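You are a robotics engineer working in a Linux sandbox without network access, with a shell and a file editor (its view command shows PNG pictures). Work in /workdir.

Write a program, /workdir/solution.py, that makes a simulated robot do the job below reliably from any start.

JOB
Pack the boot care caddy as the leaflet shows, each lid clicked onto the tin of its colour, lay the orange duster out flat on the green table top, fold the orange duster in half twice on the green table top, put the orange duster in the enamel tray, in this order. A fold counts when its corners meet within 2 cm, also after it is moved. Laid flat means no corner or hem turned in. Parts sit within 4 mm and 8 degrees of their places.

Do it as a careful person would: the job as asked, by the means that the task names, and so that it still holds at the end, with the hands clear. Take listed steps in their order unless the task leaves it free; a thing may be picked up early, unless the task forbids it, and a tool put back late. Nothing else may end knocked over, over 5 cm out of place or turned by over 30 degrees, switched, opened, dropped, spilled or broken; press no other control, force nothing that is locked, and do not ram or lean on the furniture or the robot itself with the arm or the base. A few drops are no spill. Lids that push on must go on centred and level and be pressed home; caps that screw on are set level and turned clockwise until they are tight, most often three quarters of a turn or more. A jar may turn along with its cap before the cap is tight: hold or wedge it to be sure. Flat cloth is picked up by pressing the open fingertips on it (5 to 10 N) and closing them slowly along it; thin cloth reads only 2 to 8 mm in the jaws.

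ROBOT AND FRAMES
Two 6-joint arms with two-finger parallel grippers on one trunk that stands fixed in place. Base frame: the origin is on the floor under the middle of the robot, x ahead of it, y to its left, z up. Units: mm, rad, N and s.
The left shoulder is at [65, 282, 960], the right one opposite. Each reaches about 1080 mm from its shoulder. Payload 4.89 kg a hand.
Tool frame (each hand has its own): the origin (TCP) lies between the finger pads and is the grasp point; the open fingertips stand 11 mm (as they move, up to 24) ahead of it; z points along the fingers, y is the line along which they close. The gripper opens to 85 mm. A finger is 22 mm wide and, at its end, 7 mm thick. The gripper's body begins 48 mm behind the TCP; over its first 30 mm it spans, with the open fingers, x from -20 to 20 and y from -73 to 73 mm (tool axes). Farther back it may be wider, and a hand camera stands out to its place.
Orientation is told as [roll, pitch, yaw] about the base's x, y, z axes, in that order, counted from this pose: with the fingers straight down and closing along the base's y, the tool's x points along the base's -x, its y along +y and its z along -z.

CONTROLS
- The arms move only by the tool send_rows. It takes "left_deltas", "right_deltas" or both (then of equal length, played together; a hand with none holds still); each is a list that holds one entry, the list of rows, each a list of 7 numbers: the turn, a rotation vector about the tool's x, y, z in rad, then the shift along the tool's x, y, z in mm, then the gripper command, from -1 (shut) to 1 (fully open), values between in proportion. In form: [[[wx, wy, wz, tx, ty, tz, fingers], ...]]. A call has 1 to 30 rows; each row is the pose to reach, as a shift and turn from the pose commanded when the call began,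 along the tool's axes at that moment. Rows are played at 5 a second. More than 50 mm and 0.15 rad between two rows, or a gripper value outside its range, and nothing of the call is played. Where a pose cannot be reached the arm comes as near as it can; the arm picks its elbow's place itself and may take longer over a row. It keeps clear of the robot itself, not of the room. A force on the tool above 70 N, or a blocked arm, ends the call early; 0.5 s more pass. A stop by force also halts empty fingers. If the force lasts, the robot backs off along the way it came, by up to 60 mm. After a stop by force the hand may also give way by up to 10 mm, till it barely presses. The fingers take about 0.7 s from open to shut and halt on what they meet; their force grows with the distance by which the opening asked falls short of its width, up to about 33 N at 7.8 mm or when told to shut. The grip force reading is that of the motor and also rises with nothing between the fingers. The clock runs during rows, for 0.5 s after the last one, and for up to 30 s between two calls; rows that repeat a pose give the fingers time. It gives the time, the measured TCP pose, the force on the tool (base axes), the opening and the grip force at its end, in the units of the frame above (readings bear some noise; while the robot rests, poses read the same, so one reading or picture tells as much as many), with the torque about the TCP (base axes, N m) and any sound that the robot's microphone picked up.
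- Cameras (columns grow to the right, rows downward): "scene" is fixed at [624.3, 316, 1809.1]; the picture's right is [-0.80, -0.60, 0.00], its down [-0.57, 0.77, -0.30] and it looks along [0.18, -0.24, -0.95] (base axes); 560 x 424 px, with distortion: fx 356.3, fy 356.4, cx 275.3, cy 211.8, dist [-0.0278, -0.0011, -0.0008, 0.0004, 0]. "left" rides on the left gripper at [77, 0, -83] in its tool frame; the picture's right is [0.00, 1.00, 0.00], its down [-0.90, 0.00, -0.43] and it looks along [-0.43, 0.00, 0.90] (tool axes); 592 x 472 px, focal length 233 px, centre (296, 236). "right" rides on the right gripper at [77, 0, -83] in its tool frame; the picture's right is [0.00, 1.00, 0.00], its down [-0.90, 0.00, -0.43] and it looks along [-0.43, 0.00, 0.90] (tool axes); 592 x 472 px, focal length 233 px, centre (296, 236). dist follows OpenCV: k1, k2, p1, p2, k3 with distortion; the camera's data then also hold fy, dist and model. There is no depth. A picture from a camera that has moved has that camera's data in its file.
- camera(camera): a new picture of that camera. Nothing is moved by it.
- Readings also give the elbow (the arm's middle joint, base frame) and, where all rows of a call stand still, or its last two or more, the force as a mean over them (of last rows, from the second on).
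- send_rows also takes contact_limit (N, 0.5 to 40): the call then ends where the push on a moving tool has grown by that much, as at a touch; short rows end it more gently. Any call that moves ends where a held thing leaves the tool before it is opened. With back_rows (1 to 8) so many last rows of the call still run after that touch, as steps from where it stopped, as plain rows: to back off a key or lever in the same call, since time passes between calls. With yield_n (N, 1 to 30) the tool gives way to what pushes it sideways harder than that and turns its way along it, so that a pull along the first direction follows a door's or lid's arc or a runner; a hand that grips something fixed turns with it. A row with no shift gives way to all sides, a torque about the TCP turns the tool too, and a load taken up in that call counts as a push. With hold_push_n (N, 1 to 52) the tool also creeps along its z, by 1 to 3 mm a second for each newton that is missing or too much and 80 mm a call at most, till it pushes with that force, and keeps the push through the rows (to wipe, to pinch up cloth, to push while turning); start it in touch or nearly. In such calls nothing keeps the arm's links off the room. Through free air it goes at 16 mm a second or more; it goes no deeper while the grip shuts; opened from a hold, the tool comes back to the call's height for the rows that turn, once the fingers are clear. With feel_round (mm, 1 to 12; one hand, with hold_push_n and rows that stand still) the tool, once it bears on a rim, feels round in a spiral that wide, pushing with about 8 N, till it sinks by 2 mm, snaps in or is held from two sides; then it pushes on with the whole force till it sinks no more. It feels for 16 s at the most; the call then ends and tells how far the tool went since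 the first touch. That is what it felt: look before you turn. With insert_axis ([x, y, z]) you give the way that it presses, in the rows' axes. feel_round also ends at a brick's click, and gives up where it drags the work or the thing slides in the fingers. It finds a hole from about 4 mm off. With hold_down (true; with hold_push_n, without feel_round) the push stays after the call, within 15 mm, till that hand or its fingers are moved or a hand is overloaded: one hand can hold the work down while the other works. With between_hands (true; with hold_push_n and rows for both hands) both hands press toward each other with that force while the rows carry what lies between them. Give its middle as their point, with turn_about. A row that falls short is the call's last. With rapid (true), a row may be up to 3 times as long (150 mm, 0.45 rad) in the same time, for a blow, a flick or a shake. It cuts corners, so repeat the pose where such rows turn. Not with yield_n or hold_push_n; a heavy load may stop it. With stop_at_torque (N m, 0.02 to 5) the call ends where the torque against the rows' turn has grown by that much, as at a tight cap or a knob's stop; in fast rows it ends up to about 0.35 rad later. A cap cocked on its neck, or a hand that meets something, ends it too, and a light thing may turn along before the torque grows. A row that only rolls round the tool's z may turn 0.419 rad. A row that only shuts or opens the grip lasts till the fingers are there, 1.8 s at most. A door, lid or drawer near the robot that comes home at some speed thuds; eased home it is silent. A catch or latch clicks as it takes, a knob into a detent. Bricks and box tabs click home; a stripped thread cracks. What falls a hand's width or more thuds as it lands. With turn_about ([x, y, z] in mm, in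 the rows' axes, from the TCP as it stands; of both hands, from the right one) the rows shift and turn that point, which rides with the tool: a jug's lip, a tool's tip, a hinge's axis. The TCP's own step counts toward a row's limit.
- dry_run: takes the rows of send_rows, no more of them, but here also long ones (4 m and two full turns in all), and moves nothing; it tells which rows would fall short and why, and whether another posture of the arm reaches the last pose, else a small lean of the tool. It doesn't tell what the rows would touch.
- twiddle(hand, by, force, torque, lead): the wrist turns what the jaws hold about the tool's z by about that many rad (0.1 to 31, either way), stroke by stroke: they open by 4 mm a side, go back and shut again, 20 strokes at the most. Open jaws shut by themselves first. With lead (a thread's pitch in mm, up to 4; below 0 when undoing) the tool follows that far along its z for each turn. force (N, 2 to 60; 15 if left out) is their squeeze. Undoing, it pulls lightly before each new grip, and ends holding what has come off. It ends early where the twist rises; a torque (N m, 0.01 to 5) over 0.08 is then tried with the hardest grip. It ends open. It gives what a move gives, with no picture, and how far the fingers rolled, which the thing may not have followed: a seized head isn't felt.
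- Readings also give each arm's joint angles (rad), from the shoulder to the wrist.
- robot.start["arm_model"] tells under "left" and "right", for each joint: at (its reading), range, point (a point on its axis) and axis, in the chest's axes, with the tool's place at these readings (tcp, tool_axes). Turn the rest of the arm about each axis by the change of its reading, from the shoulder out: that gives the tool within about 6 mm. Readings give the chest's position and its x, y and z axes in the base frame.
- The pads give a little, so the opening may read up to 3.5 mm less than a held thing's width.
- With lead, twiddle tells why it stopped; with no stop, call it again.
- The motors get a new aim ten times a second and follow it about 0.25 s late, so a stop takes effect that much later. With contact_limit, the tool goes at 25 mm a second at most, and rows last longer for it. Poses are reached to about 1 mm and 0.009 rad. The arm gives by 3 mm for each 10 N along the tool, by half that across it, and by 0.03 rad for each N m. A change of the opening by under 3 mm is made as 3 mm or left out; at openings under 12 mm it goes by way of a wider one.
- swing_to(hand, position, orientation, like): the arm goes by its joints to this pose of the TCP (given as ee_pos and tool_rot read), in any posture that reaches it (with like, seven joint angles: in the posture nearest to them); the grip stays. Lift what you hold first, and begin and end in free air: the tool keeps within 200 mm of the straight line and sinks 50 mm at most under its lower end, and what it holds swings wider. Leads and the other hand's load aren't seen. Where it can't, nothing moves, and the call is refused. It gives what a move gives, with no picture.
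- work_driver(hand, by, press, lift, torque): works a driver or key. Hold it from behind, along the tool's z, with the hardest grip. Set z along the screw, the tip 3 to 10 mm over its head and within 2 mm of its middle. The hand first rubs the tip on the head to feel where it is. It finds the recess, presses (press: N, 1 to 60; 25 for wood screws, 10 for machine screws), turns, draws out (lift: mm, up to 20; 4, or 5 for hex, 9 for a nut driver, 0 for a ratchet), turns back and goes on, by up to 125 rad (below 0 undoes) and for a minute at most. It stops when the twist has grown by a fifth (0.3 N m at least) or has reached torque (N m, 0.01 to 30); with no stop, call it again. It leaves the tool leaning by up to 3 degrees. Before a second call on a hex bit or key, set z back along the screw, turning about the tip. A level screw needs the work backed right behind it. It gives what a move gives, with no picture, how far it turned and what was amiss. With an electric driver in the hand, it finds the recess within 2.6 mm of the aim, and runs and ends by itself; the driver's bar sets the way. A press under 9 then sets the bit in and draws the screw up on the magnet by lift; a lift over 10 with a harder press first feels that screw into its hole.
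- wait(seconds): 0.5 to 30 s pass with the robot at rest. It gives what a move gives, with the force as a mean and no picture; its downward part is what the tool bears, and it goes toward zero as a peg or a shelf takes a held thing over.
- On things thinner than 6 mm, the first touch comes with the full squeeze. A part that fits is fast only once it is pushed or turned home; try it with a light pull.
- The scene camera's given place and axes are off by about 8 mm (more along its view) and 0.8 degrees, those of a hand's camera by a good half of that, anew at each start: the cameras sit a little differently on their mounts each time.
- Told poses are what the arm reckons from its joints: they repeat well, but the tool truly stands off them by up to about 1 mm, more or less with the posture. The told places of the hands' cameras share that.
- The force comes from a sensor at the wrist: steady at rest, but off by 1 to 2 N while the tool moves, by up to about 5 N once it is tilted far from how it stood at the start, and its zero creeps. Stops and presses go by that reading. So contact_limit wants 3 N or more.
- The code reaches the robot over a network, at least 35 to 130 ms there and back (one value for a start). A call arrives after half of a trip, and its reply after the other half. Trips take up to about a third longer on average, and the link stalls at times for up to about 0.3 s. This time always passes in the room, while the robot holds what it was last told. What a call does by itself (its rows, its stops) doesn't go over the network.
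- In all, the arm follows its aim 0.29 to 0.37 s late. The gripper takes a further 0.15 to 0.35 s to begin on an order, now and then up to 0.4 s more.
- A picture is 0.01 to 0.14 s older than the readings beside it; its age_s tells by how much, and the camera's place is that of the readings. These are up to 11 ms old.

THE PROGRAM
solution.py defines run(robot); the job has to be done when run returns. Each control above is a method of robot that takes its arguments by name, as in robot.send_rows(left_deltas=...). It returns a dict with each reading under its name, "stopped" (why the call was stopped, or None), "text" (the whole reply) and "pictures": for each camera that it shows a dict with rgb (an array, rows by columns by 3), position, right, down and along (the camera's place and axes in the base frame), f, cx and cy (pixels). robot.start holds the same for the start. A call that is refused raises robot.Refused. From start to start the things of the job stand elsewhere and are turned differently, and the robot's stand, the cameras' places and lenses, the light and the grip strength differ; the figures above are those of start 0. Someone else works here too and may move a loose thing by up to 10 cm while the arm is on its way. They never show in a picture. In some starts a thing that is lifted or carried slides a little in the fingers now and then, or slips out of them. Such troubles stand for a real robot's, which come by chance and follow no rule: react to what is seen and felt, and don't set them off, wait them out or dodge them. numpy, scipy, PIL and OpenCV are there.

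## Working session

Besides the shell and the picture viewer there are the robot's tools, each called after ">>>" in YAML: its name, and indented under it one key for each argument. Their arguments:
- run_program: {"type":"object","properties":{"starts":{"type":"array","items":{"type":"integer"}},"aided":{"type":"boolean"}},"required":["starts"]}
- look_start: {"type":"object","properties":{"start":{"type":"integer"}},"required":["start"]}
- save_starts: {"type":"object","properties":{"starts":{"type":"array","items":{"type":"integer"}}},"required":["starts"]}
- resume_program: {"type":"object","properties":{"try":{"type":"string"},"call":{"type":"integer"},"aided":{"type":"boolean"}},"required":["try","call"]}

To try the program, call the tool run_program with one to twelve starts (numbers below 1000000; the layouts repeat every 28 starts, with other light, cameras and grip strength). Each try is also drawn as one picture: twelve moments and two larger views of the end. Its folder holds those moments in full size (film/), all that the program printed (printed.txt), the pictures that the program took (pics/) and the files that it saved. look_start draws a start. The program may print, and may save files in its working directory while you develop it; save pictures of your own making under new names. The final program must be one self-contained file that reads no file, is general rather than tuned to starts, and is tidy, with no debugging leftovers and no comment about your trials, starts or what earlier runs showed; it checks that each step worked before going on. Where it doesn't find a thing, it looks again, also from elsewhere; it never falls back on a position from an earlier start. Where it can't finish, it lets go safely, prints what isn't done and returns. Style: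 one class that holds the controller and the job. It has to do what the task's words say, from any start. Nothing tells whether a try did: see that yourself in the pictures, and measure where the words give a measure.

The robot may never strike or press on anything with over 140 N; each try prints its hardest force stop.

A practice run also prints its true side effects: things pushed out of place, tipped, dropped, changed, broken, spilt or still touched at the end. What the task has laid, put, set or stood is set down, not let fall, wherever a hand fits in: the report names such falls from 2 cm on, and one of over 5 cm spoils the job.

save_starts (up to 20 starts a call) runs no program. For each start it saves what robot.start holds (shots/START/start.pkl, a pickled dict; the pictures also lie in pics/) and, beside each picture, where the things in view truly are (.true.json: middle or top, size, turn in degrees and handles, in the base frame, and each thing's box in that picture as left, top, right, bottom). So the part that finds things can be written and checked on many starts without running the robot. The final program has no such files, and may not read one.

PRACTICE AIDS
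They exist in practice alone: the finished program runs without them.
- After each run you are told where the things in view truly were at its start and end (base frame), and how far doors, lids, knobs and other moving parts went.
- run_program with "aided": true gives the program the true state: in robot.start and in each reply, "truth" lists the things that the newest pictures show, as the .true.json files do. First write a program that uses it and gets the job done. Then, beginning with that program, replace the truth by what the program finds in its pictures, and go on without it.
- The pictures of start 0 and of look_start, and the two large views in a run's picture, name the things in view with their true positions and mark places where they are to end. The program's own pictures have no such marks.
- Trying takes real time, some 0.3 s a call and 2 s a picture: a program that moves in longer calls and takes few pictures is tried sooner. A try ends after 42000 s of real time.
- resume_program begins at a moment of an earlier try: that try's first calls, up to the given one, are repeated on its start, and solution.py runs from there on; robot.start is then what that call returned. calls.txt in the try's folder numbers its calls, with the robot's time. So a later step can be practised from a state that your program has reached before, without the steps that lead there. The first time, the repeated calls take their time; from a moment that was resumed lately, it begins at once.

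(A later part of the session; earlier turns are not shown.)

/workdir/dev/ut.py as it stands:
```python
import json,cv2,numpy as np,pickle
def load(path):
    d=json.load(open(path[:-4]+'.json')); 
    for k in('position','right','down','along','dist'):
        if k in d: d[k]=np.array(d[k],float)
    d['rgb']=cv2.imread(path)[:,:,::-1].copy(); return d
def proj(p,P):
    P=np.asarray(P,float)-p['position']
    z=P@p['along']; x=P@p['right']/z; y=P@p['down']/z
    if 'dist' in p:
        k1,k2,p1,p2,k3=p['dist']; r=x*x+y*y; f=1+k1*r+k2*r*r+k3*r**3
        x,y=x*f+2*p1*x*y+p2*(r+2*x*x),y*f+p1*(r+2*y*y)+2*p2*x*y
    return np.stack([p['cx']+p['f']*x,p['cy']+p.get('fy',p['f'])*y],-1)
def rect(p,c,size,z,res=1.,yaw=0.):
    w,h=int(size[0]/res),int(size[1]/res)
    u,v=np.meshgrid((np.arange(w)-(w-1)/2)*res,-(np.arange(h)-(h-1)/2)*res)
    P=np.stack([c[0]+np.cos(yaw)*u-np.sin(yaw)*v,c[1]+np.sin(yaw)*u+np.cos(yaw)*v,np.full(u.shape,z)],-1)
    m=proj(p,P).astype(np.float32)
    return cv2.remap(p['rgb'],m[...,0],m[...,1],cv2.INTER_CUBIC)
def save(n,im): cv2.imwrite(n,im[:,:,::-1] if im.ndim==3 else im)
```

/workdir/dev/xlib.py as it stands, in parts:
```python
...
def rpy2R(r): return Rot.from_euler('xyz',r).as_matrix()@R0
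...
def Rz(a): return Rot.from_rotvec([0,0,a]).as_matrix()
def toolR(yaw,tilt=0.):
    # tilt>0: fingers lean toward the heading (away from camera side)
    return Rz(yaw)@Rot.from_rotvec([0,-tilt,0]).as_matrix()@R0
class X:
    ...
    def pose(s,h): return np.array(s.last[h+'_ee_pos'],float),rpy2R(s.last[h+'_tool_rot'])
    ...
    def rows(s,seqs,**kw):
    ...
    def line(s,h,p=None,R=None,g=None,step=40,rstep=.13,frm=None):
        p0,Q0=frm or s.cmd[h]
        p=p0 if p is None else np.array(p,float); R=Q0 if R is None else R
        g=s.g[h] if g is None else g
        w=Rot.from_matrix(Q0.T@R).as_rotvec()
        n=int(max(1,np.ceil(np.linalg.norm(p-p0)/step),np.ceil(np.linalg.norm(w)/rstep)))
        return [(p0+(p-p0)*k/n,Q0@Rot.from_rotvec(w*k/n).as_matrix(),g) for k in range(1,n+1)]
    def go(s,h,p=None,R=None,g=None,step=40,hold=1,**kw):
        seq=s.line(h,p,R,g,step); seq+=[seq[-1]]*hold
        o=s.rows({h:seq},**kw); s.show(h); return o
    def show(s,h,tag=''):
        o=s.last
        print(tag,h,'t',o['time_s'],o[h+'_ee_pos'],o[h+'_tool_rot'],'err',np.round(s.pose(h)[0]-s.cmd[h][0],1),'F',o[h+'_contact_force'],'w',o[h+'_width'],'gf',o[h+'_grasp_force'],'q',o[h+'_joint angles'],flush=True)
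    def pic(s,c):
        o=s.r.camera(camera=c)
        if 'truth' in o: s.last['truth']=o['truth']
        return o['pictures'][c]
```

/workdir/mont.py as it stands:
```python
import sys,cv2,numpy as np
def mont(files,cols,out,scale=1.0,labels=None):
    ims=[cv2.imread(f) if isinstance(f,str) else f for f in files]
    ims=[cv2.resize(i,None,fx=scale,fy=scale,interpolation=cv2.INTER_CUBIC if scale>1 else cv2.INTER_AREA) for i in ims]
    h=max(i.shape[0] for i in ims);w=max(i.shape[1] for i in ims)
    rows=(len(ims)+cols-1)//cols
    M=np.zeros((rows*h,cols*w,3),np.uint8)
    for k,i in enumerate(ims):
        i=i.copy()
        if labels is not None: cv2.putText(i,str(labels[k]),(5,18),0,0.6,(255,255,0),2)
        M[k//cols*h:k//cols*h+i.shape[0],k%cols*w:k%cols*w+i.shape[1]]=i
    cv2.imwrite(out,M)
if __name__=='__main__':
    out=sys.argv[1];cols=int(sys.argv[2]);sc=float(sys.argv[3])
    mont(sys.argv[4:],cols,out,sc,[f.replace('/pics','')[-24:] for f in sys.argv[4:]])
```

```bash
cd /workdir; cut -c1-420 runs/004_start8/printed.txt | head -60; ls runs/004_start8/pics/*.png; python3 mont.py v/a.png 3 1 runs/004_start8/pics/0[0-9][1-9]*.png runs/004_start8/pics/0[1-9]0*.png
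python3 - <<'E'
import json,pickle
for s in (0,28,16,44,4,1012):
    T={}
    for c in ['scene','left','right']:
        for t in json.load(open(f'shots/{s}/pics/000_{c}.true.json'))['things']: T[t['name']]=t
    st=pickle.load(open(f'shots/{s}/start.pkl','rb'))
    print(s,st['left_ee_pos'],st['pictures']['scene']['position'],T['boot care caddy']['centre'],T['red tin lid']['centre'],T['orange duster']['own_corners'])
E
```

```text
start 0 {'name': 'orange duster', 'centre': [934.0, -309.0, 762.0], 'corners': [[1022.0, -264.0, 752.0], [912.0, -195.0, 745.0], [806.0, -321.0, 773.0], [994.0, -357.0, 766.0]], 'top_z': 808.0, 'own_corners': [[1014.0, -253.0, 749.0], [1022.0, -307.0, 744.0], [833.0, -292.0, 741.0], [912.0, -195.0, 745.0]], 'lies_open': 0.3}
 right t 2.9 [849.7, -330.6, 850.4] [-0.003, -0.098, 0.001] err [-0.3 -0.6  0.4] F [-0.3, -0.2, 0.2] w 51.1 gf 0.1 q [-0.058, 0.81, 0.0, 1.215, 2.122, 1.569, -0.059]
STOP stopped in row 4 (right hand): the force on the tool changed by as much as was asked; the commanded pose now lies on the row's line, as far along as the tool got
 right t 7.4 [850.4, -330.3, 763.8] [-0.002, -0.098, 0.001] err [0. 0. 0.] F [-0.4, 0.0, 1.7] w 51.1 gf 0.6 q [-0.058, 0.92, 0.0, 1.255, 2.272, 1.567, -0.059]
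down 28 {'name': 'orange duster', 'centre': [934.0, -310.0, 761.0], 'corners': [[1023.0, -269.0, 752.0], [912.0, -195.0, 745.0], [817.0, -330.0, 752.0], [993.0, -360.0, 767.0]], 'top_z': 806.0, 'own_corners': [[1016.0, -257.0, 749.0], [1024.0, -309.0, 744.0], [827.0, -289.0, 741.0], [912.0, -195.0, 745.0]], 'lies_open': 0.3}
STOP stopped in row 1 (right hand): the force on the tool changed by as much as was asked; the commanded pose now lies on the row's line, as far along as the tool got
 right t 8.5 [850.6, -329.8, 763.6] [-0.002, -0.098, 0.001] err [0. 0. 0.] F [-0.5, -1.0, 2.1] w 51.1 gf 0.3 q [-0.058, 0.922, 0.0, 1.253, 2.271, 1.566, -0.059]
STOP None
 right t 13.2 [850.6, -329.9, 766.7] [-0.002, -0.096, 0.003] err [0. 0. 0.] F [0.2, -0.1, 5.5] w 2.3 gf 37.4 q [-0.058, 0.916, 0.0, 1.251, 2.264, 1.566, -0.059]
time_s: 13.2
left_ee_pos: [582.7, 250.5, 1089.3]
left_tool_rot: [0.0, 0.0, 0.0]
left_contact_force: [1.0, 0.8, 0.5]
left_mean force: [0.75, 0.9, 0.44]
left_moment: [-0.11, 0.14, -0.02]
left_width: 85.0
left_grasp_force: 0.1
left_joint angles: [0.068, 0.105, 0.0, 1.597, 1.702, 1.571, 0.068]
left_elbow: [103.9, 409.9, 1383.0]
right_ee_pos: [850.6, -329.9, 766.7]
right_tool_rot: [-0.002, -0.096, 0.003]
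right_contact_force: [0.2, -0.1, 5.5]
right_mean force: [0.02, 0.37, 6.7]
right_moment: [-0.03, 0.04, -0.02]
right_width: 2.3
right_grasp_force: 37.4
right_joint angles: [-0.058, 0.916, 0.0, 1.251, 2.264, 1.566, -0.059]
right_elbow: [396.9, -432.0, 1218.0]
right joints allow a turn about the tool's z of: [2.967, -2.967]
chest position: [-0.2, -0.0, 960.0]
chest axes: [[1.0, 0.0, 0.0001], [0.0, 1.0, 0.0], [-0.0001, 0.0, 1.0]]
shut 94 {'name': 'orange duster', 'centre': [932.0, -311.0, 761.0], 'corners': [[1024.0, -271.0, 752.0], [912.0, -195.0, 745.0], [815.0, -329.0, 741.0], [993.0, -362.0, 767.0]], 'top_z': 805.0, 'own_corners': [[1018.0, -259.0, 750.0], [1024.0, -309.0, 744.0], [831.0, -308.0, 741.0], [912.0, -195.0, 745.0]], 'lies_open': 0.28}
 right t 15.1 [849.2, -330.1, 897.3] [-0.002, -0.098, 0.001] err [-0.8 -0.1 -2.7] F [0.1, 0.1, -0.6] w 2.3 gf 36.8 q [-0.058, 0.761, 0.0, 1.173, 2.032, 1.566, -0.059]
up 120 {'name': 'orange duster', 'centre': [922.0, -315.0, 801.0], 'corners': [[1043.0, -295.0, 755.0], [874.0, -223.0, 744.0], [811.0, -327.0, 893.0], [1005.0, -363.0, 746.0]], 'top_z': 895.0, 'own_corners': [[1043.0, -295.0, 755.0], [1005.0, -363.0, 746.0], [835.0, -326.0, 842.0], [874.0, -223.0, 744.0]], 'lies_open': 0.23}
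 right t 18.3 [798.0, -329.9, 1197.5] [-0.002, -0.098, 0.001] err [-2.   0.1 -2.5] F [0.3, 0.0, -0.3] w 2.3 gf 36.8 q [-0.061, 0.579, 0.0, 0.7, 1.377, 1.566, -0.063]
up 155 {'name': 'orange duster', 'centre': [833.0, -331.0, 1062.0], 'corners': [[903.0, -353.0, 905.0], [800.0, -267.0, 991.0], [759.0, -327.0, 1193.0], [869.0, -380.0, 940.0]], 'top_z': 1195.0, 'own_corners': [[899.0, -345.0, 894.0], [814.0, -366.0, 975.0], [784.0, -322.0, 1143.0], [826.0, -343.0, 985.0]], 'lies_open': 0.12}
 right t 21.6 [748.4, -99.8, 1197.0] [-0.002, -0.005, -0.002] err [-1.6  0.2 -3. ] F [0.5, -0.3, 0.1] w 2.3 gf 36.9 q [0.258, 0.763, 0.0, 0.354, 1.122, 1.574, 0.262]
 left t 25.5 [699.3, 249.7, 1019.9] [0.004, -1.105, -1.571] err [-0.7 -0.3 -0.1] F [-0.8, 2.0, -0.2] w 85.0 gf 0.1 q [-0.283, 0.447, 0.0, 1.564, 1.51, 0.538, -2.14]
hang 236 {'name': 'orange duster', 'centre': [777.0, -100.0, 1059.0], 'corners': [[840.0, -120.0, 899.0], [768.0, -32.0, 979.0], [709.0, -97.0, 1196.0], [797.0, -151.0, 944.0]], 'top_z': 1197.0, 'own_corners': [[837.0, -112.0, 888.0], [755.0, -136.0, 973.0], [730.0, -91.0, 1145.0], [767.0, -113.0, 982.0]], 'lies_open': 0.11}
hang 239 {'name': 'orange duster', 'centre': [777.0, -100.0, 1059.0], 'corners': [[841.0, -121.0, 899.0], [769.0, -32.0, 979.0], [709.0, -97.0, 1196.0], [797.0, -151.0, 944.0]], 'top_z': 1197.0, 'own_corners': [[838.0, -113.0, 888.0], [755.0, -136.0, 973.0], [730.0, -91.0, 1144.0], [767.0, -113.0, 982.0]], 'lies_open': 0.11}
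 right t 29.3 [748.4, -99.8, 1197.0] [-0.005, 0.0, 1.496] err [-1.6  0.2 -3. ] F [0.4, -0.1, 0.0] w 2.3 gf 36.9 q [0.258, 0.763, 0.0, 0.354, 1.122, 1.573, -1.237]
hang 286 {'name': 'orange duster', 'centre': [749.0, -71.0, 1059.0], 'corners': [[801.0, -43.0, 935.0], [775.0, -9.0, 899.0], [682.0, -98.0, 990.0], [743.0, -137.0, 1180.0]], 'top_z': 1195.0, 'own_corners': [[767.0, -12.0, 888.0], [779.0, -95.0, 971.0], [739.0, -119.0, 1143.0], [757.0, -78.0, 981.0]], 'lies_open': 0.11}
 left t 33.3 [599.5, 299.5, 1100.5] [0.0, -0.005, -0.003] err [-0.5 -0.5  0.5] F [1.4, 0.1, 0.0] w 85.0 gf 0.1 q [-0.026, 0.106, 0.0, 1.567, 1.679, 1.569, -0.03]
 right t 36.7 [947.8, -100.6, 1097.2] [0.004, -0.405, -0.002] err [-2.2 -0.6 -2.8] F [-0.1, -1.0, 1.2] w 2.3 gf 36.9 q [0.225, 1.133, 0.0, 0.072, 1.6, 1.655, 0.208]
 right t 38.7 [899.3, -100.1, 997.5] [-0.002, -0.305, 0.002] err [-0.7 -0.1 -2.5] F [-0.3, -0.7, 1.0] w 2.3 gf 36.4 q [0.234, 0.901, 0.0, 0.735, 1.934, 1.642, 0.222]
lay 400 {'name': 'orange duster', 'centre': [947.0, -96.0, 869.0], 'corners': [[1049.0, -111.0, 741.0], [1028.0, -73.0, 753.0], [867.0, -87.0, 972.0], [877.0, -109.0, 974.0]], 'top_z': 997.0, 'own_corners': [[1021.0, -116.0, 743.0], [926.0, -134.0, 781.0], [900.0, -88.0, 942.0], [938.0, -109.0, 790.0]], 'lies_open': 0.14}
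 right t 43.3 [619.8, -59.9, 776.1] [-0.003, -0.002, 0.0] err [-0.2  0.1 -3.9] F [0.1, 0.3, 0.0] w 2.3 gf 36.9 q [0.37, 0.684, 0.0, 1.649, 2.335, 1.574, 0.37]
lay 453 {'name': 'orange duster', 'centre': [748.0, -75.0, 750.0], 'corners': [[942.0, -75.0, 741.0], [854.0, 4.0, 750.0], [582.0, -60.0, 755.0], [610.0, -87.0, 749.0]], 'top_z': 774.0, 'own_corners': [[942.0, -75.0, 741.0], [811.0, -158.0, 751.0], [610.0, -87.0, 749.0], [794.0, -109.0, 741.0]], 'lies_open': 0.41}
 right t 46.2 [619.6, -60.0, 776.3] [-0.003, -0.002, 0.002] err [-0.4  0.  -3.7] F [-0.2, -0.1, 0.2] w 85.0 gf 0.1 q [0.37, 0.684, 0.0, 1.651, 2.335, 1.574, 0.368]
 right t 48.5 [748.9, -60.3, 996.7] [-0.003, -0.002, 0.002] err [-1.1 -0.3 -3.3] F [-0.1, 0.0, 0.0] w 85.0 gf 0.0 q [0.309, 0.707, 0.0, 0.977, 1.684, 1.574, 0.307]
end 475 {'name': 'orange duster', 'centre': [748.0, -75.0, 749.0], 'corners': [[942.0, -75.0, 741.0], [854.0, 4.0, 750.0], [572.0, -58.0, 754.0], [587.0, -76.0, 741.0]], 'top_z': 774.0, 'own_corners': [[942.0, -75.0, 741.0], [811.0, -158.0, 750.0], [612.0, -88.0, 741.0], [794.0, -109.0, 741.0]], 'lies_open': 0.42}
runs/004_start8/pics/000_left.png
runs/004_start8/pics/000_right.png
runs/004_start8/pics/000_scene.png
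runs/004_start8/pics/004_right.png
runs/004_start8/pics/008_right.png
runs/004_start8/pics/010_right.png
runs/004_start8/pics/013_scene.png
runs/004_start8/pics/017_left.png
runs/004_start8/pics/018_scene.png
runs/004_start8/pics/019_right.png
runs/004_start8/pics/021_left.png
runs/004_start8/pics/027_scene.png
runs/004_start8/pics/029_scene.png
runs/004_start8/pics/033_right.png
0 [605.9, 304.0, 1025.0] [ 624.3  316.  1809.1] [956.0, 351.0, 753.0] [646.0, 439.0, 746.0] [[997.0, -248.0, 744.0], [1008.0, -305.0, 750.0], [828.0, -340.0, 741.0], [893.0, -220.0, 747.0]]
28 [634.2, 337.6, 1030.8] [ 529.    -2.  1817.4] [956.0, 351.0, 753.0] [646.0, 439.0, 746.0] [[997.0, -248.0, 744.0], [1008.0, -305.0, 750.0], [828.0, -340.0, 741.0], [893.0, -220.0, 747.0]]
16 [499.1, 488.8, 1005.7] [ 659.1   38.9 1834.5] [390.0, 502.0, 753.0] [318.0, 157.0, 746.0] [[944.0, 520.0, 744.0], [1028.0, 547.0, 751.0], [1024.0, 371.0, 762.0], [937.0, 374.0, 745.0]]
44 [485.9, 535.5, 1021.9] [ 883.5   53.  1811.7] [390.0, 502.0, 753.0] [318.0, 157.0, 746.0] [[944.0, 520.0, 744.0], [1028.0, 547.0, 751.0], [1024.0, 371.0, 762.0], [937.0, 374.0, 745.0]]
4 [572.2, 206.4, 1044.0] [ 724.4  783.3 1435. ] [916.0, 132.0, 753.0] [666.0, 394.0, 746.0] [[1001.0, -332.0, 754.0], [1018.0, -386.0, 747.0], [838.0, -395.0, 741.0], [915.0, -293.0, 744.0]]
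1012 [612.7, 196.6, 1064.8] [ 524.6 -130.4 1847.1] [916.0, 132.0, 753.0] [666.0, 394.0, 746.0] [[1001.0, -332.0, 754.0], [1018.0, -386.0, 747.0], [838.0, -395.0, 741.0], [915.0, -293.0, 744.0]]
```

View /workdir/v/a.png

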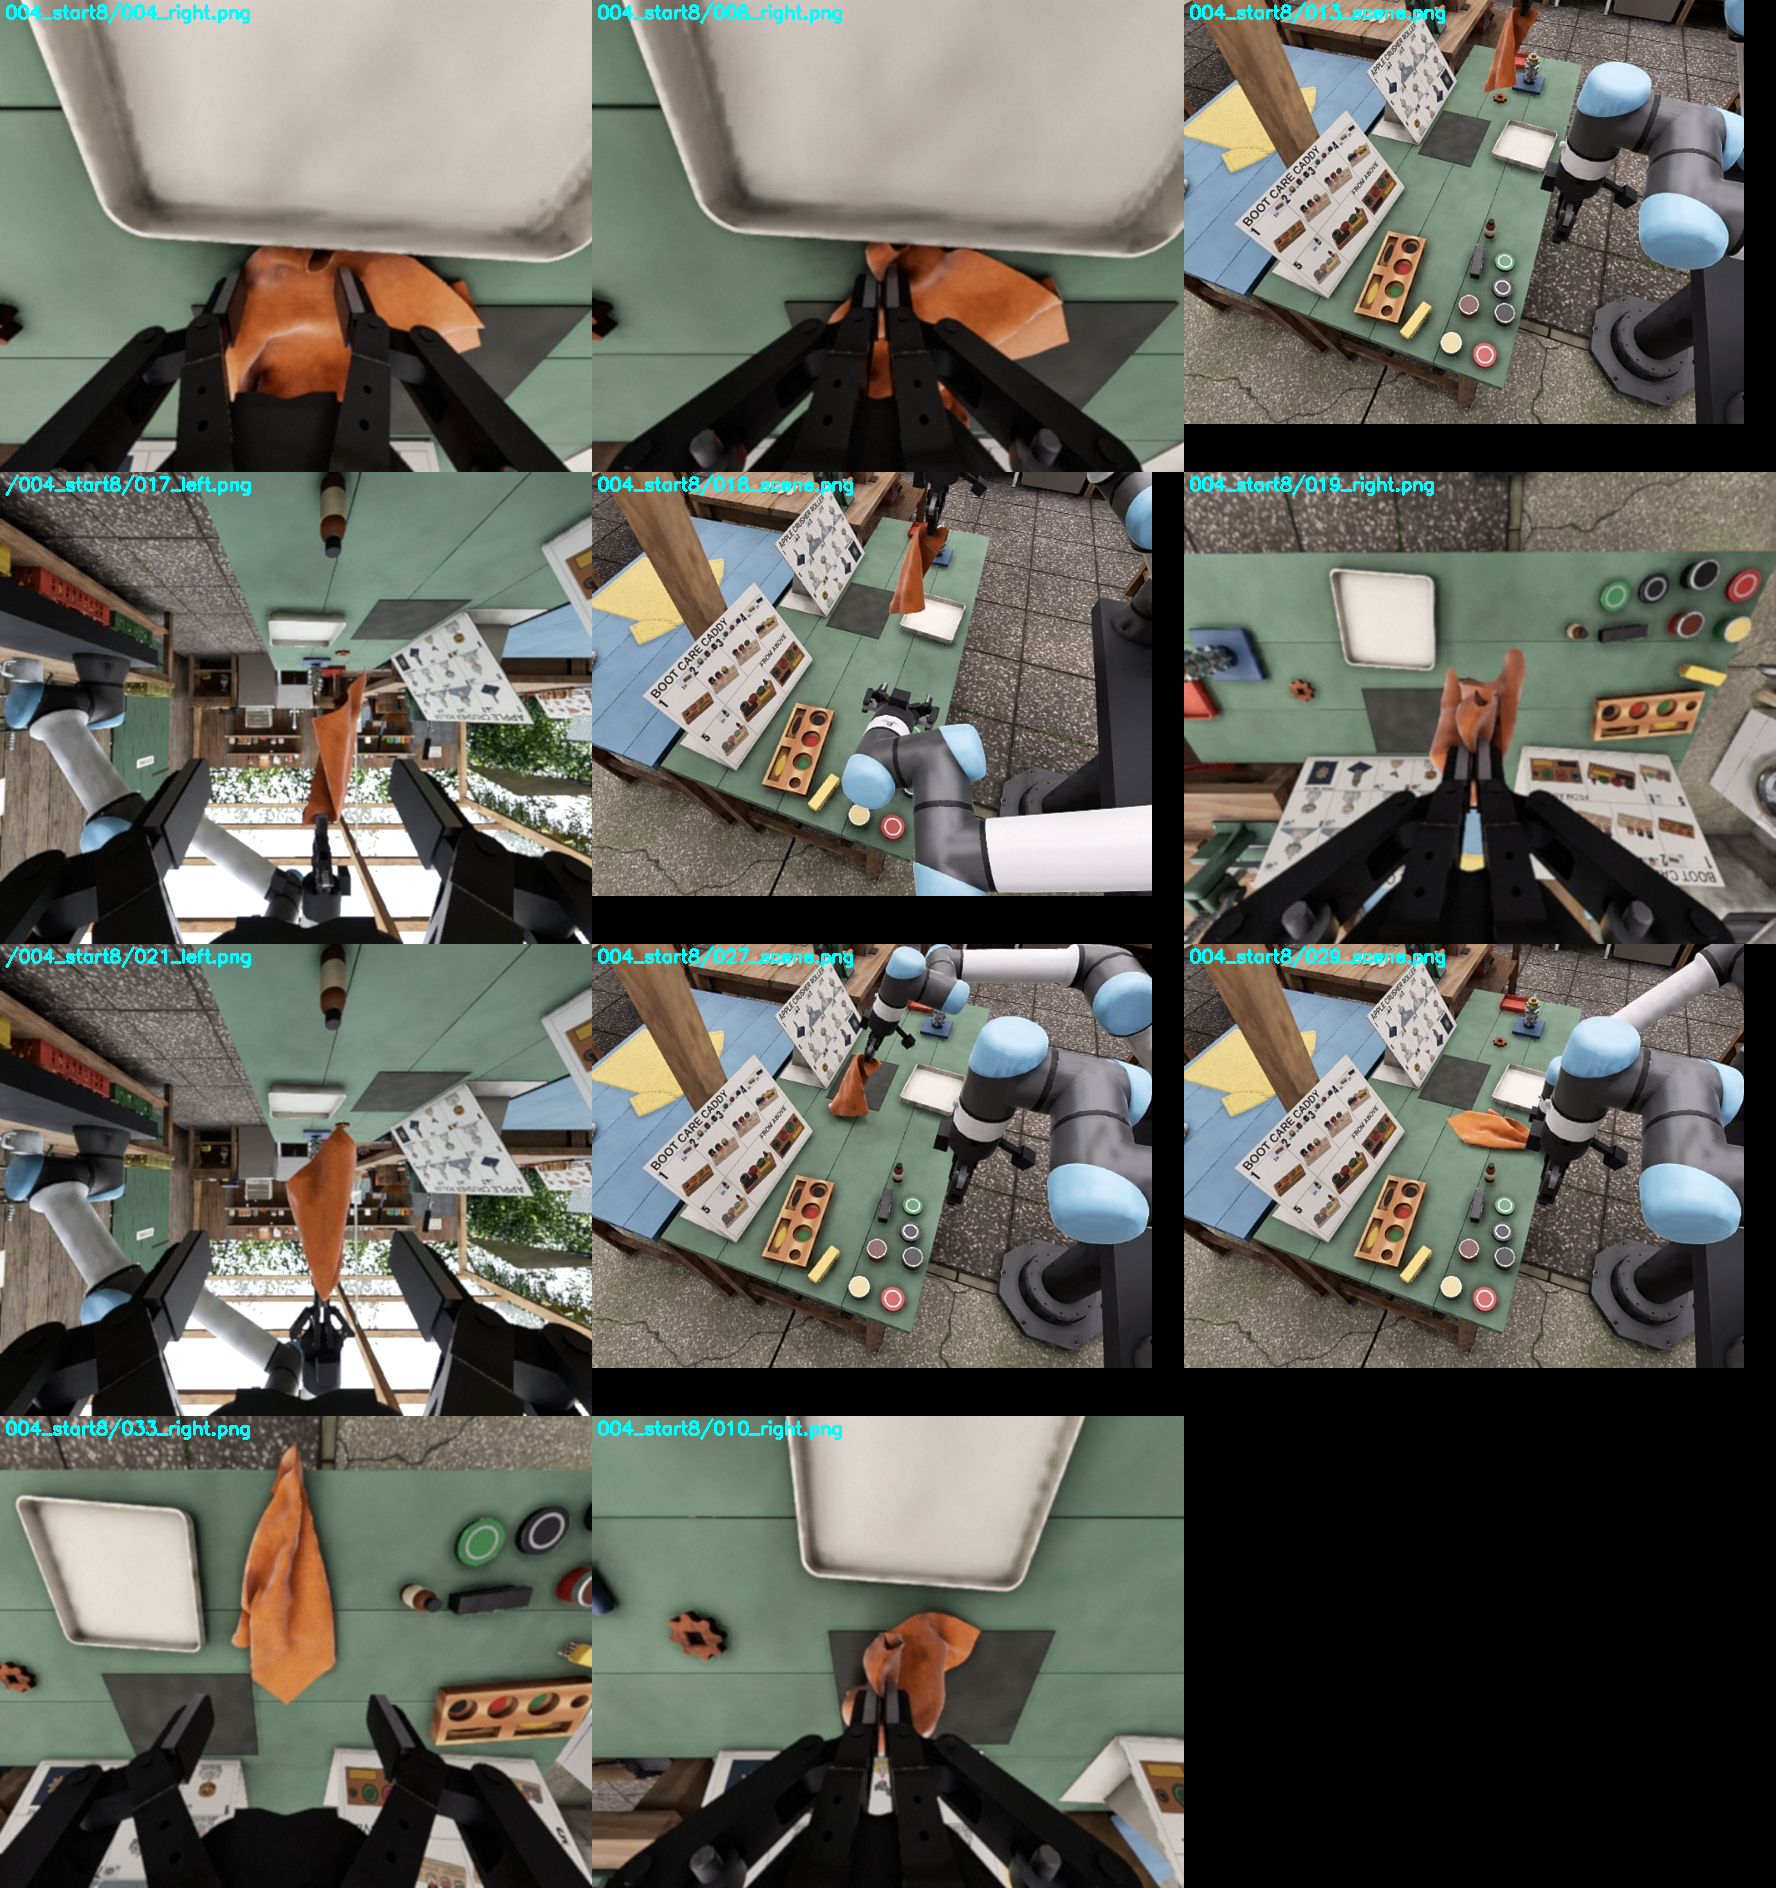

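```bash
cd /workdir; python3 - <<'E'
import sys; sys.path.insert(0,'dev'); sys.path.insert(0,'.')
from ut import *
from mont import mont
ims=[];lab=[]
for s in list(range(28))+[28,1012]:
    p=load(f'shots/{s}/pics/000_left.png')
    c=(820,200) if s not in(16,26) else (520,350)
    ims.append(rect(p,c,(640,520),766,1.9,-np.pi/2 if s not in(16,26) else 0)[:,:,::-1]); lab.append(s)
mont(ims,5,'v/a.png',1.0,lab)
E
```

```text
(no output)
```

View /workdir/v/a.png

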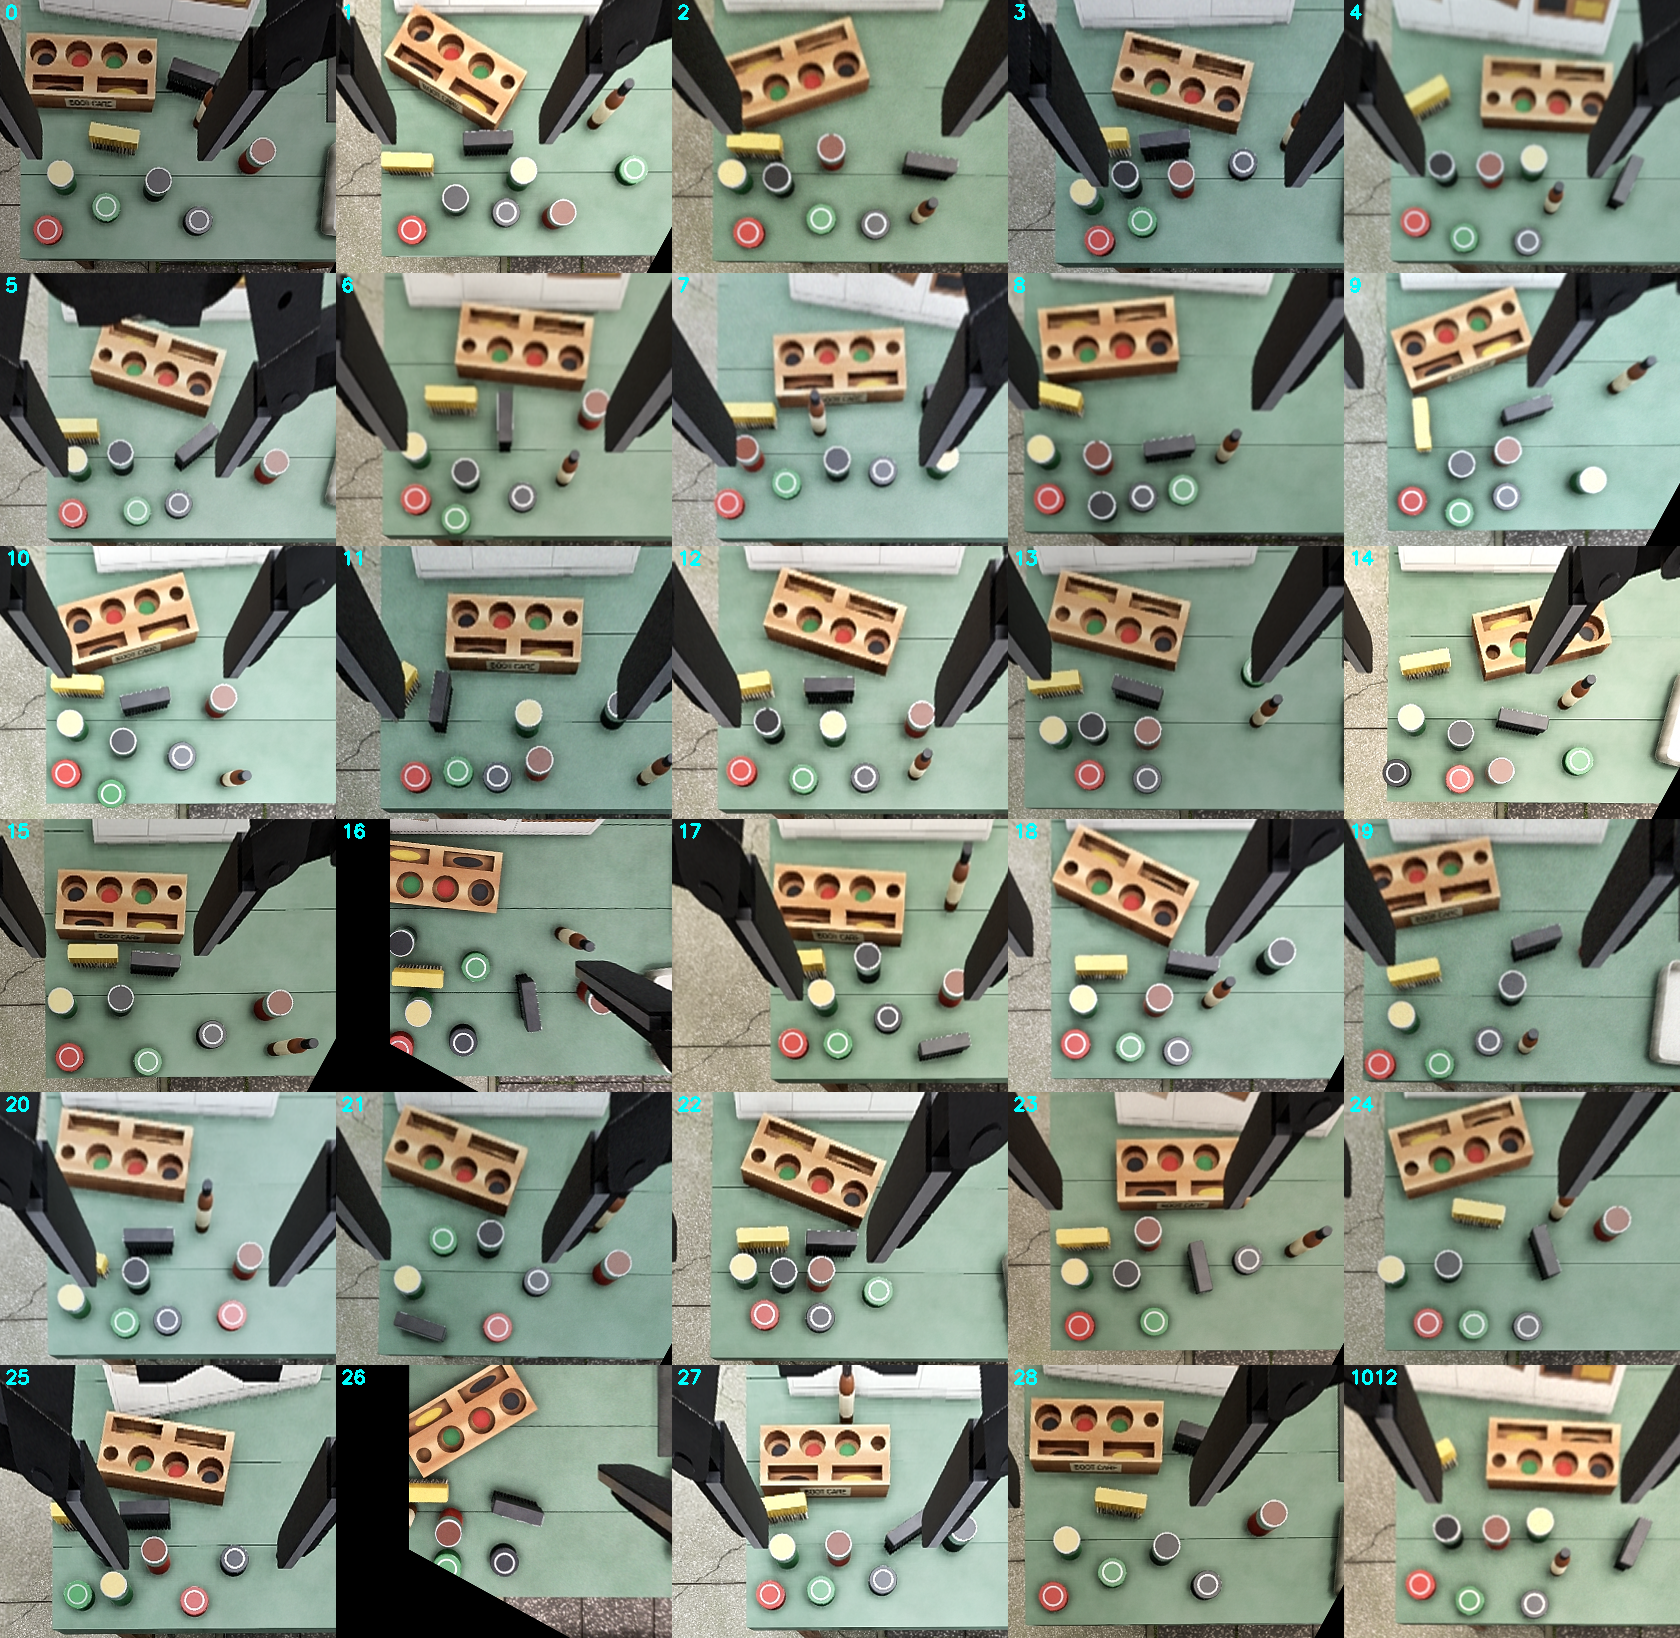

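```bash
cd /workdir; cat > dev/kin0.py <<'E'
import numpy as np,pickle,json,sys
sys.path.insert(0,'dev')
from xlib import *
def geom(m):
    P=np.array(m['point']);A=np.array(m['axis']);tcp=np.array(m['tcp']);T=np.array(m['tool_axes'])
    lat=A[1]; flat=lambda v:v-lat*(v@lat)
    W=P[5]+A[5]*((tcp-P[5])@A[5])
    return dict(base=P[0],L1=np.linalg.norm(flat(P[3]-P[1])),L2=np.linalg.norm(flat(P[4]-P[3])),off=(W-P[0])@lat,d5=np.linalg.norm(flat(W-P[4])),d6=np.linalg.norm(tcp-W))
def ik(side,p,R):
    z=R[:,2]; W=p-242*z-np.array([60,420*side,960.])
    r2=W[0]**2+W[1]**2-133.5**2
    if r2<0: return None
    r=np.sqrt(r2); head=np.arctan2(W[1],W[0])+side*np.arctan2(133.5,r)
    er=np.array([np.cos(head),np.sin(head),0]);el=np.array([-er[1],er[0],0])
    a5=np.cross(z,el); n=np.linalg.norm(a5); a5/=n
    a=r-100*a5@er; b=W[2]-100*a5[2]
    return np.hypot(a,b),head,np.arctan2(np.cross(-a5,R[:,0])@z,-a5@R[:,0])
def truth(s):
    T={}
    for c in ['scene','left','right']:
        for t in json.load(open(f'shots/{s}/pics/000_{c}.true.json'))['things']: T[t['name']]=t
    return T
if __name__=='__main__':
    for s in(0,5,16):
        st=pickle.load(open(f'shots/{s}/start.pkl','rb'))
        for h in('left','right'): print(geom(st['arm_model'][h]), ik(1 if h=='left' else -1,np.array(st[h+'_ee_pos']),rpy2R(st[h+'_tool_rot'])),st[h+'_joint angles'])
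    print(ik(1,np.array([699.3,249.7,1019.9]),rpy2R([0.004,-1.105,-1.571])),[-0.283, 0.447, 0.0, 1.564, 1.51, 0.538, -2.14])
    for s in range(28):
        c=truth(s)['boot care caddy']; a=np.radians(c['yaw']); out=[]
        for lx,ly in[(-92,22),(-24,22),(44,22),(103,22),(-62,-35),(62,-35)]:
            p=np.array(c['centre'],float)+Rz(a)@[lx,ly,0]
            best=None
            for t in range(0,60,2):
                yaws=np.radians(np.arange(0,360,10)) if ly>0 else [a,a+np.pi]
                d=min(max(ik(1,p+[0,0,40+dz],toolR(y,np.radians(t)))[0] for dz in(0,45)) for y in yaws)
                if d<812: best=t;break
            if ly<0: out.append((best,int(ik(1,p+[0,0,85],toolR(0))[0]-812)))
            else: out.append(best)
        print(s,c['centre'][:2],c['yaw'],out)
E
python3 dev/kin0.py
```

```text
{'base': array([ 60., 420.,   0.]), 'L1': np.float64(424.9893750407775), 'L2': np.float64(392.02067076611155), 'off': np.float64(-134.0182), 'd5': np.float64(100.0048403838602), 'd6': np.float64(242.04004845660813)} (np.float64(538.0635067543265), np.float64(0.032172667520585146), np.float64(0.03417266752058515)) [-0.033, 0.157, 0.0, 1.707, 1.864, 1.571, -0.035]
{'base': array([  60., -420.,    0.]), 'L1': np.float64(425.0028241138417), 'L2': np.float64(391.98853018602915), 'off': np.float64(133.98161), 'd5': np.float64(100.01066359771717), 'd6': np.float64(241.95045440756078)} (np.float64(574.4640260250449), np.float64(0.19471347174105275), np.float64(0.1947133219946215)) [0.194, 0.136, 0.0, 1.583, 1.721, 1.571, 0.194]
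{'base': array([ 60., 420.,   0.]), 'L1': np.float64(424.9583155227435), 'L2': np.float64(391.96149964045594), 'off': np.float64(-133.95597), 'd5': np.float64(100.06866703763464), 'd6': np.float64(242.06004837745203)} (np.float64(501.1033531050236), np.float64(-0.08444668062563132), np.float64(-0.08444668062563132)) [0.084, 0.042, 0.0, 1.824, 1.866, 1.571, 0.084]
{'base': array([  60., -420.,    0.]), 'L1': np.float64(425.0120570958396), 'L2': np.float64(392.0286042981918), 'off': np.float64(133.97564), 'd5': np.float64(99.9671544125882), 'd6': np.float64(241.95004654590483)} (np.float64(546.0612997680222), np.float64(0.09189453823968202), np.float64(0.09189453823968204)) [0.091, 0.031, 0.0, 1.681, 1.712, 1.571, 0.091]
{'base': array([ 60., 420.,   0.]), 'L1': np.float64(424.99670624620404), 'L2': np.float64(392.0273807215932), 'off': np.float64(-134.03555999999995), 'd5': np.float64(100.00787900059635), 'd6': np.float64(242.05003945360866)} (np.float64(433.2487721573642), np.float64(0.4604972037860292), np.float64(0.4604972037860292)) [-0.463, -0.105, 0.0, 2.026, 1.922, 1.571, -0.463]
{'base': array([  60., -420.,    0.]), 'L1': np.float64(424.97755981657536), 'L2': np.float64(391.94193117243105), 'off': np.float64(134.00760000000005), 'd5': np.float64(100.08125583508667), 'd6': np.float64(242.100273471835)} (np.float64(653.1047067087075), np.float64(0.5352097548157826), np.float64(0.5352106322186323)) [0.534, 0.415, 0.0, 1.29, 1.705, 1.569, 0.534]
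(np.float64(580.0546135098356), np.float64(0.28193229445237933), np.float64(2.1382848237654963)) [-0.283, 0.447, 0.0, 1.564, 1.51, 0.538, -2.14]
0 [956.0, 351.0] -92.0 [2, 2, 4, 4, (0, -49), (0, -44)]
1 [957.0, 293.0] -122.0 [14, 6, 0, 0, (0, -10), (0, -63)]
2 [942.0, 282.0] 109.0 [2, 0, 0, 0, (20, 40), (0, -15)]
3 [936.0, 190.0] 76.0 [0, 0, 0, 0, (None, 30), (None, 29)]
4 [916.0, 132.0] 87.0 [0, 0, 0, 0, (38, 41), (14, 9)]
5 [938.0, 215.0] 73.0 [0, 0, 0, 0, (None, 21), (None, 29)]
6 [951.0, 167.0] 83.0 [4, 0, 0, 0, (None, 59), (None, 40)]
7 [920.0, 197.0] -87.0 [0, 0, 4, 8, (0, -75), (0, -36)]
8 [949.0, 327.0] 96.0 [0, 0, 0, 0, (32, 29), (10, 4)]
9 [966.0, 296.0] -71.0 [0, 4, 10, 18, (0, -56), (2, 1)]
10 [946.0, 277.0] -75.0 [0, 0, 6, 12, (0, -71), (0, -19)]
11 [917.0, 186.0] -92.0 [0, 0, 2, 6, (0, -71), (0, -41)]
12 [952.0, 210.0] 72.0 [0, 0, 0, 0, (None, 35), (None, 45)]
13 [950.0, 309.0] 76.0 [0, 0, 0, 0, (None, 13), (None, 27)]
14 [928.0, 141.0] 104.0 [8, 0, 0, 0, (28, 61), (0, -1)]
15 [933.0, 289.0] -93.0 [0, 0, 0, 2, (0, -68), (0, -56)]
16 [390.0, 502.0] 174.0 [0, 0, 0, 0, (0, -499), (0, -606)]
17 [926.0, 202.0] -94.0 [0, 0, 4, 6, (0, -63), (0, -40)]
18 [959.0, 300.0] 64.0 [0, 0, 0, 4, (10, 10), (40, 48)]
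19 [969.0, 362.0] -78.0 [0, 4, 8, 12, (0, -50), (0, -16)]
20 [971.0, 286.0] 82.0 [0, 0, 0, 0, (None, 45), (None, 44)]
21 [971.0, 293.0] 71.0 [0, 0, 0, 4, (None, 31), (None, 54)]
22 [951.0, 247.0] 68.0 [0, 0, 0, 0, (None, 19), (None, 42)]
23 [935.0, 182.0] -89.0 [0, 2, 8, 12, (0, -55), (0, -19)]
24 [979.0, 297.0] 106.0 [10, 2, 0, 0, (48, 72), (20, 24)]
25 [924.0, 208.0] 80.0 [0, 0, 0, 0, (None, 17), (None, 9)]
26 [447.0, 510.0] -149.0 [0, 0, 0, 0, (0, -462), (0, -579)]
27 [917.0, 233.0] -90.0 [0, 0, 0, 4, (0, -81), (0, -53)]
```

```bash
cd /workdir; cat > dev/e3.py <<'E'
def tip(w): return 11+np.sqrt(57**2-(w/2-5)**2)-42.9
def G(w): return 2*w/85-1
def run(robot):
    x=X(robot); t0=time.time(); h='left'
    T=x.truth()
    def tr(n):
        x.pic('left'); t=x.truth().get(n); print('   truth',round(time.time()-t0),t,flush=True); return t
    def touch(p,lim=5,step=40):
        o=x.rows({h:x.line(h,p,step=step)},contact_limit=lim); x.show(h,'touch'); print(o['text'].split('\n')[-1] if 'sound' in o['text'] else '',[ (k,o[k]) for k in o if 'sound' in k or 'heard' in k]); return o
    cad=T['boot care caddy']; ca=np.radians(cad['yaw']); cc=np.array(cad['centre'])
    for w in (85,57,28,0):
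        x.go(h,[660,20,790],toolR(0),g=G(w),hold=4); x.pic(h); touch([660,20,745],4); print('   w',w,'model',tip(w)); x.go(h,[660,20,790])
    x.go(h,[700,20,900],g=1)
    for name,loc,wd,gz,yaw in [('black polish tin',(-92,22),50,22,0),('black tin lid',(-92,22),57,2,0),('yellow shoe brush',(62,-35),28,22,None),('leather oil bottle',(103,22),28,35,0)]:
        t=T[name]; p=np.array(t['centre']); p[2]=740+gz+tip(wd)
        y0=yaw if yaw is not None else np.radians(t['yaw']); y1=ca+np.pi/2 if yaw is not None else ca
        if yaw is not None: y1=(y1+np.pi/2)%np.pi-np.pi/2
        x.go(h,[p[0],p[1],880],toolR(y0),g=G(wd+14)); x.pic(h)
        x.go(h,p+[0,0,30]); x.pic(h); touch(p); x.go(h,g=-1,hold=5); tr(name)
        x.go(h,[p[0],p[1],880]); tr(name)
        q=cc+Rz(ca)@[loc[0],loc[1],0]; q[2]=p[2]+(26+10 if 'lid' not in name else 60)
        x.go(h,[q[0],q[1],880],toolR(y1)); tr(name)
        x.go(h,q); x.go(h,x.cmd[h][0]+q-x.pose(h)[0]); tr(name)
        touch(q-[0,0,40],6); tr(name)
        p1,R1=x.cmd[h]
        o=x.rows({h:[(p1,R1,-1)]*5},hold_push_n=12 if 'lid' not in name else 45,feel_round=4); x.show(h,'feel'); print([l for l in o['text'].split('\n') if not l.startswith(('left_','right_','chest'))]); tr(name)
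        x.go(h,g=G(wd+10),hold=3); x.go(h,x.cmd[h][0]+[0,0,70]); tr(name); print(x.truth()['boot care caddy'])
    q=cc+Rz(ca)@[44,22,0]; q[2]=800
    x.go(h,q+[0,0,60],g=-1); x.go(h,q); touch(q-[0,0,40]); x.go(h,x.cmd[h][0]+[0,0,4]); touch(x.cmd[h][0]+[-35,0,0],15,10); tr('boot care caddy'); x.go(h,x.cmd[h][0]+[5,0,0]); x.go(h,x.cmd[h][0]+[0,0,80])
E
cat dev/xlib.py dev/e3.py > solution.py
```

```text
(no output)
```

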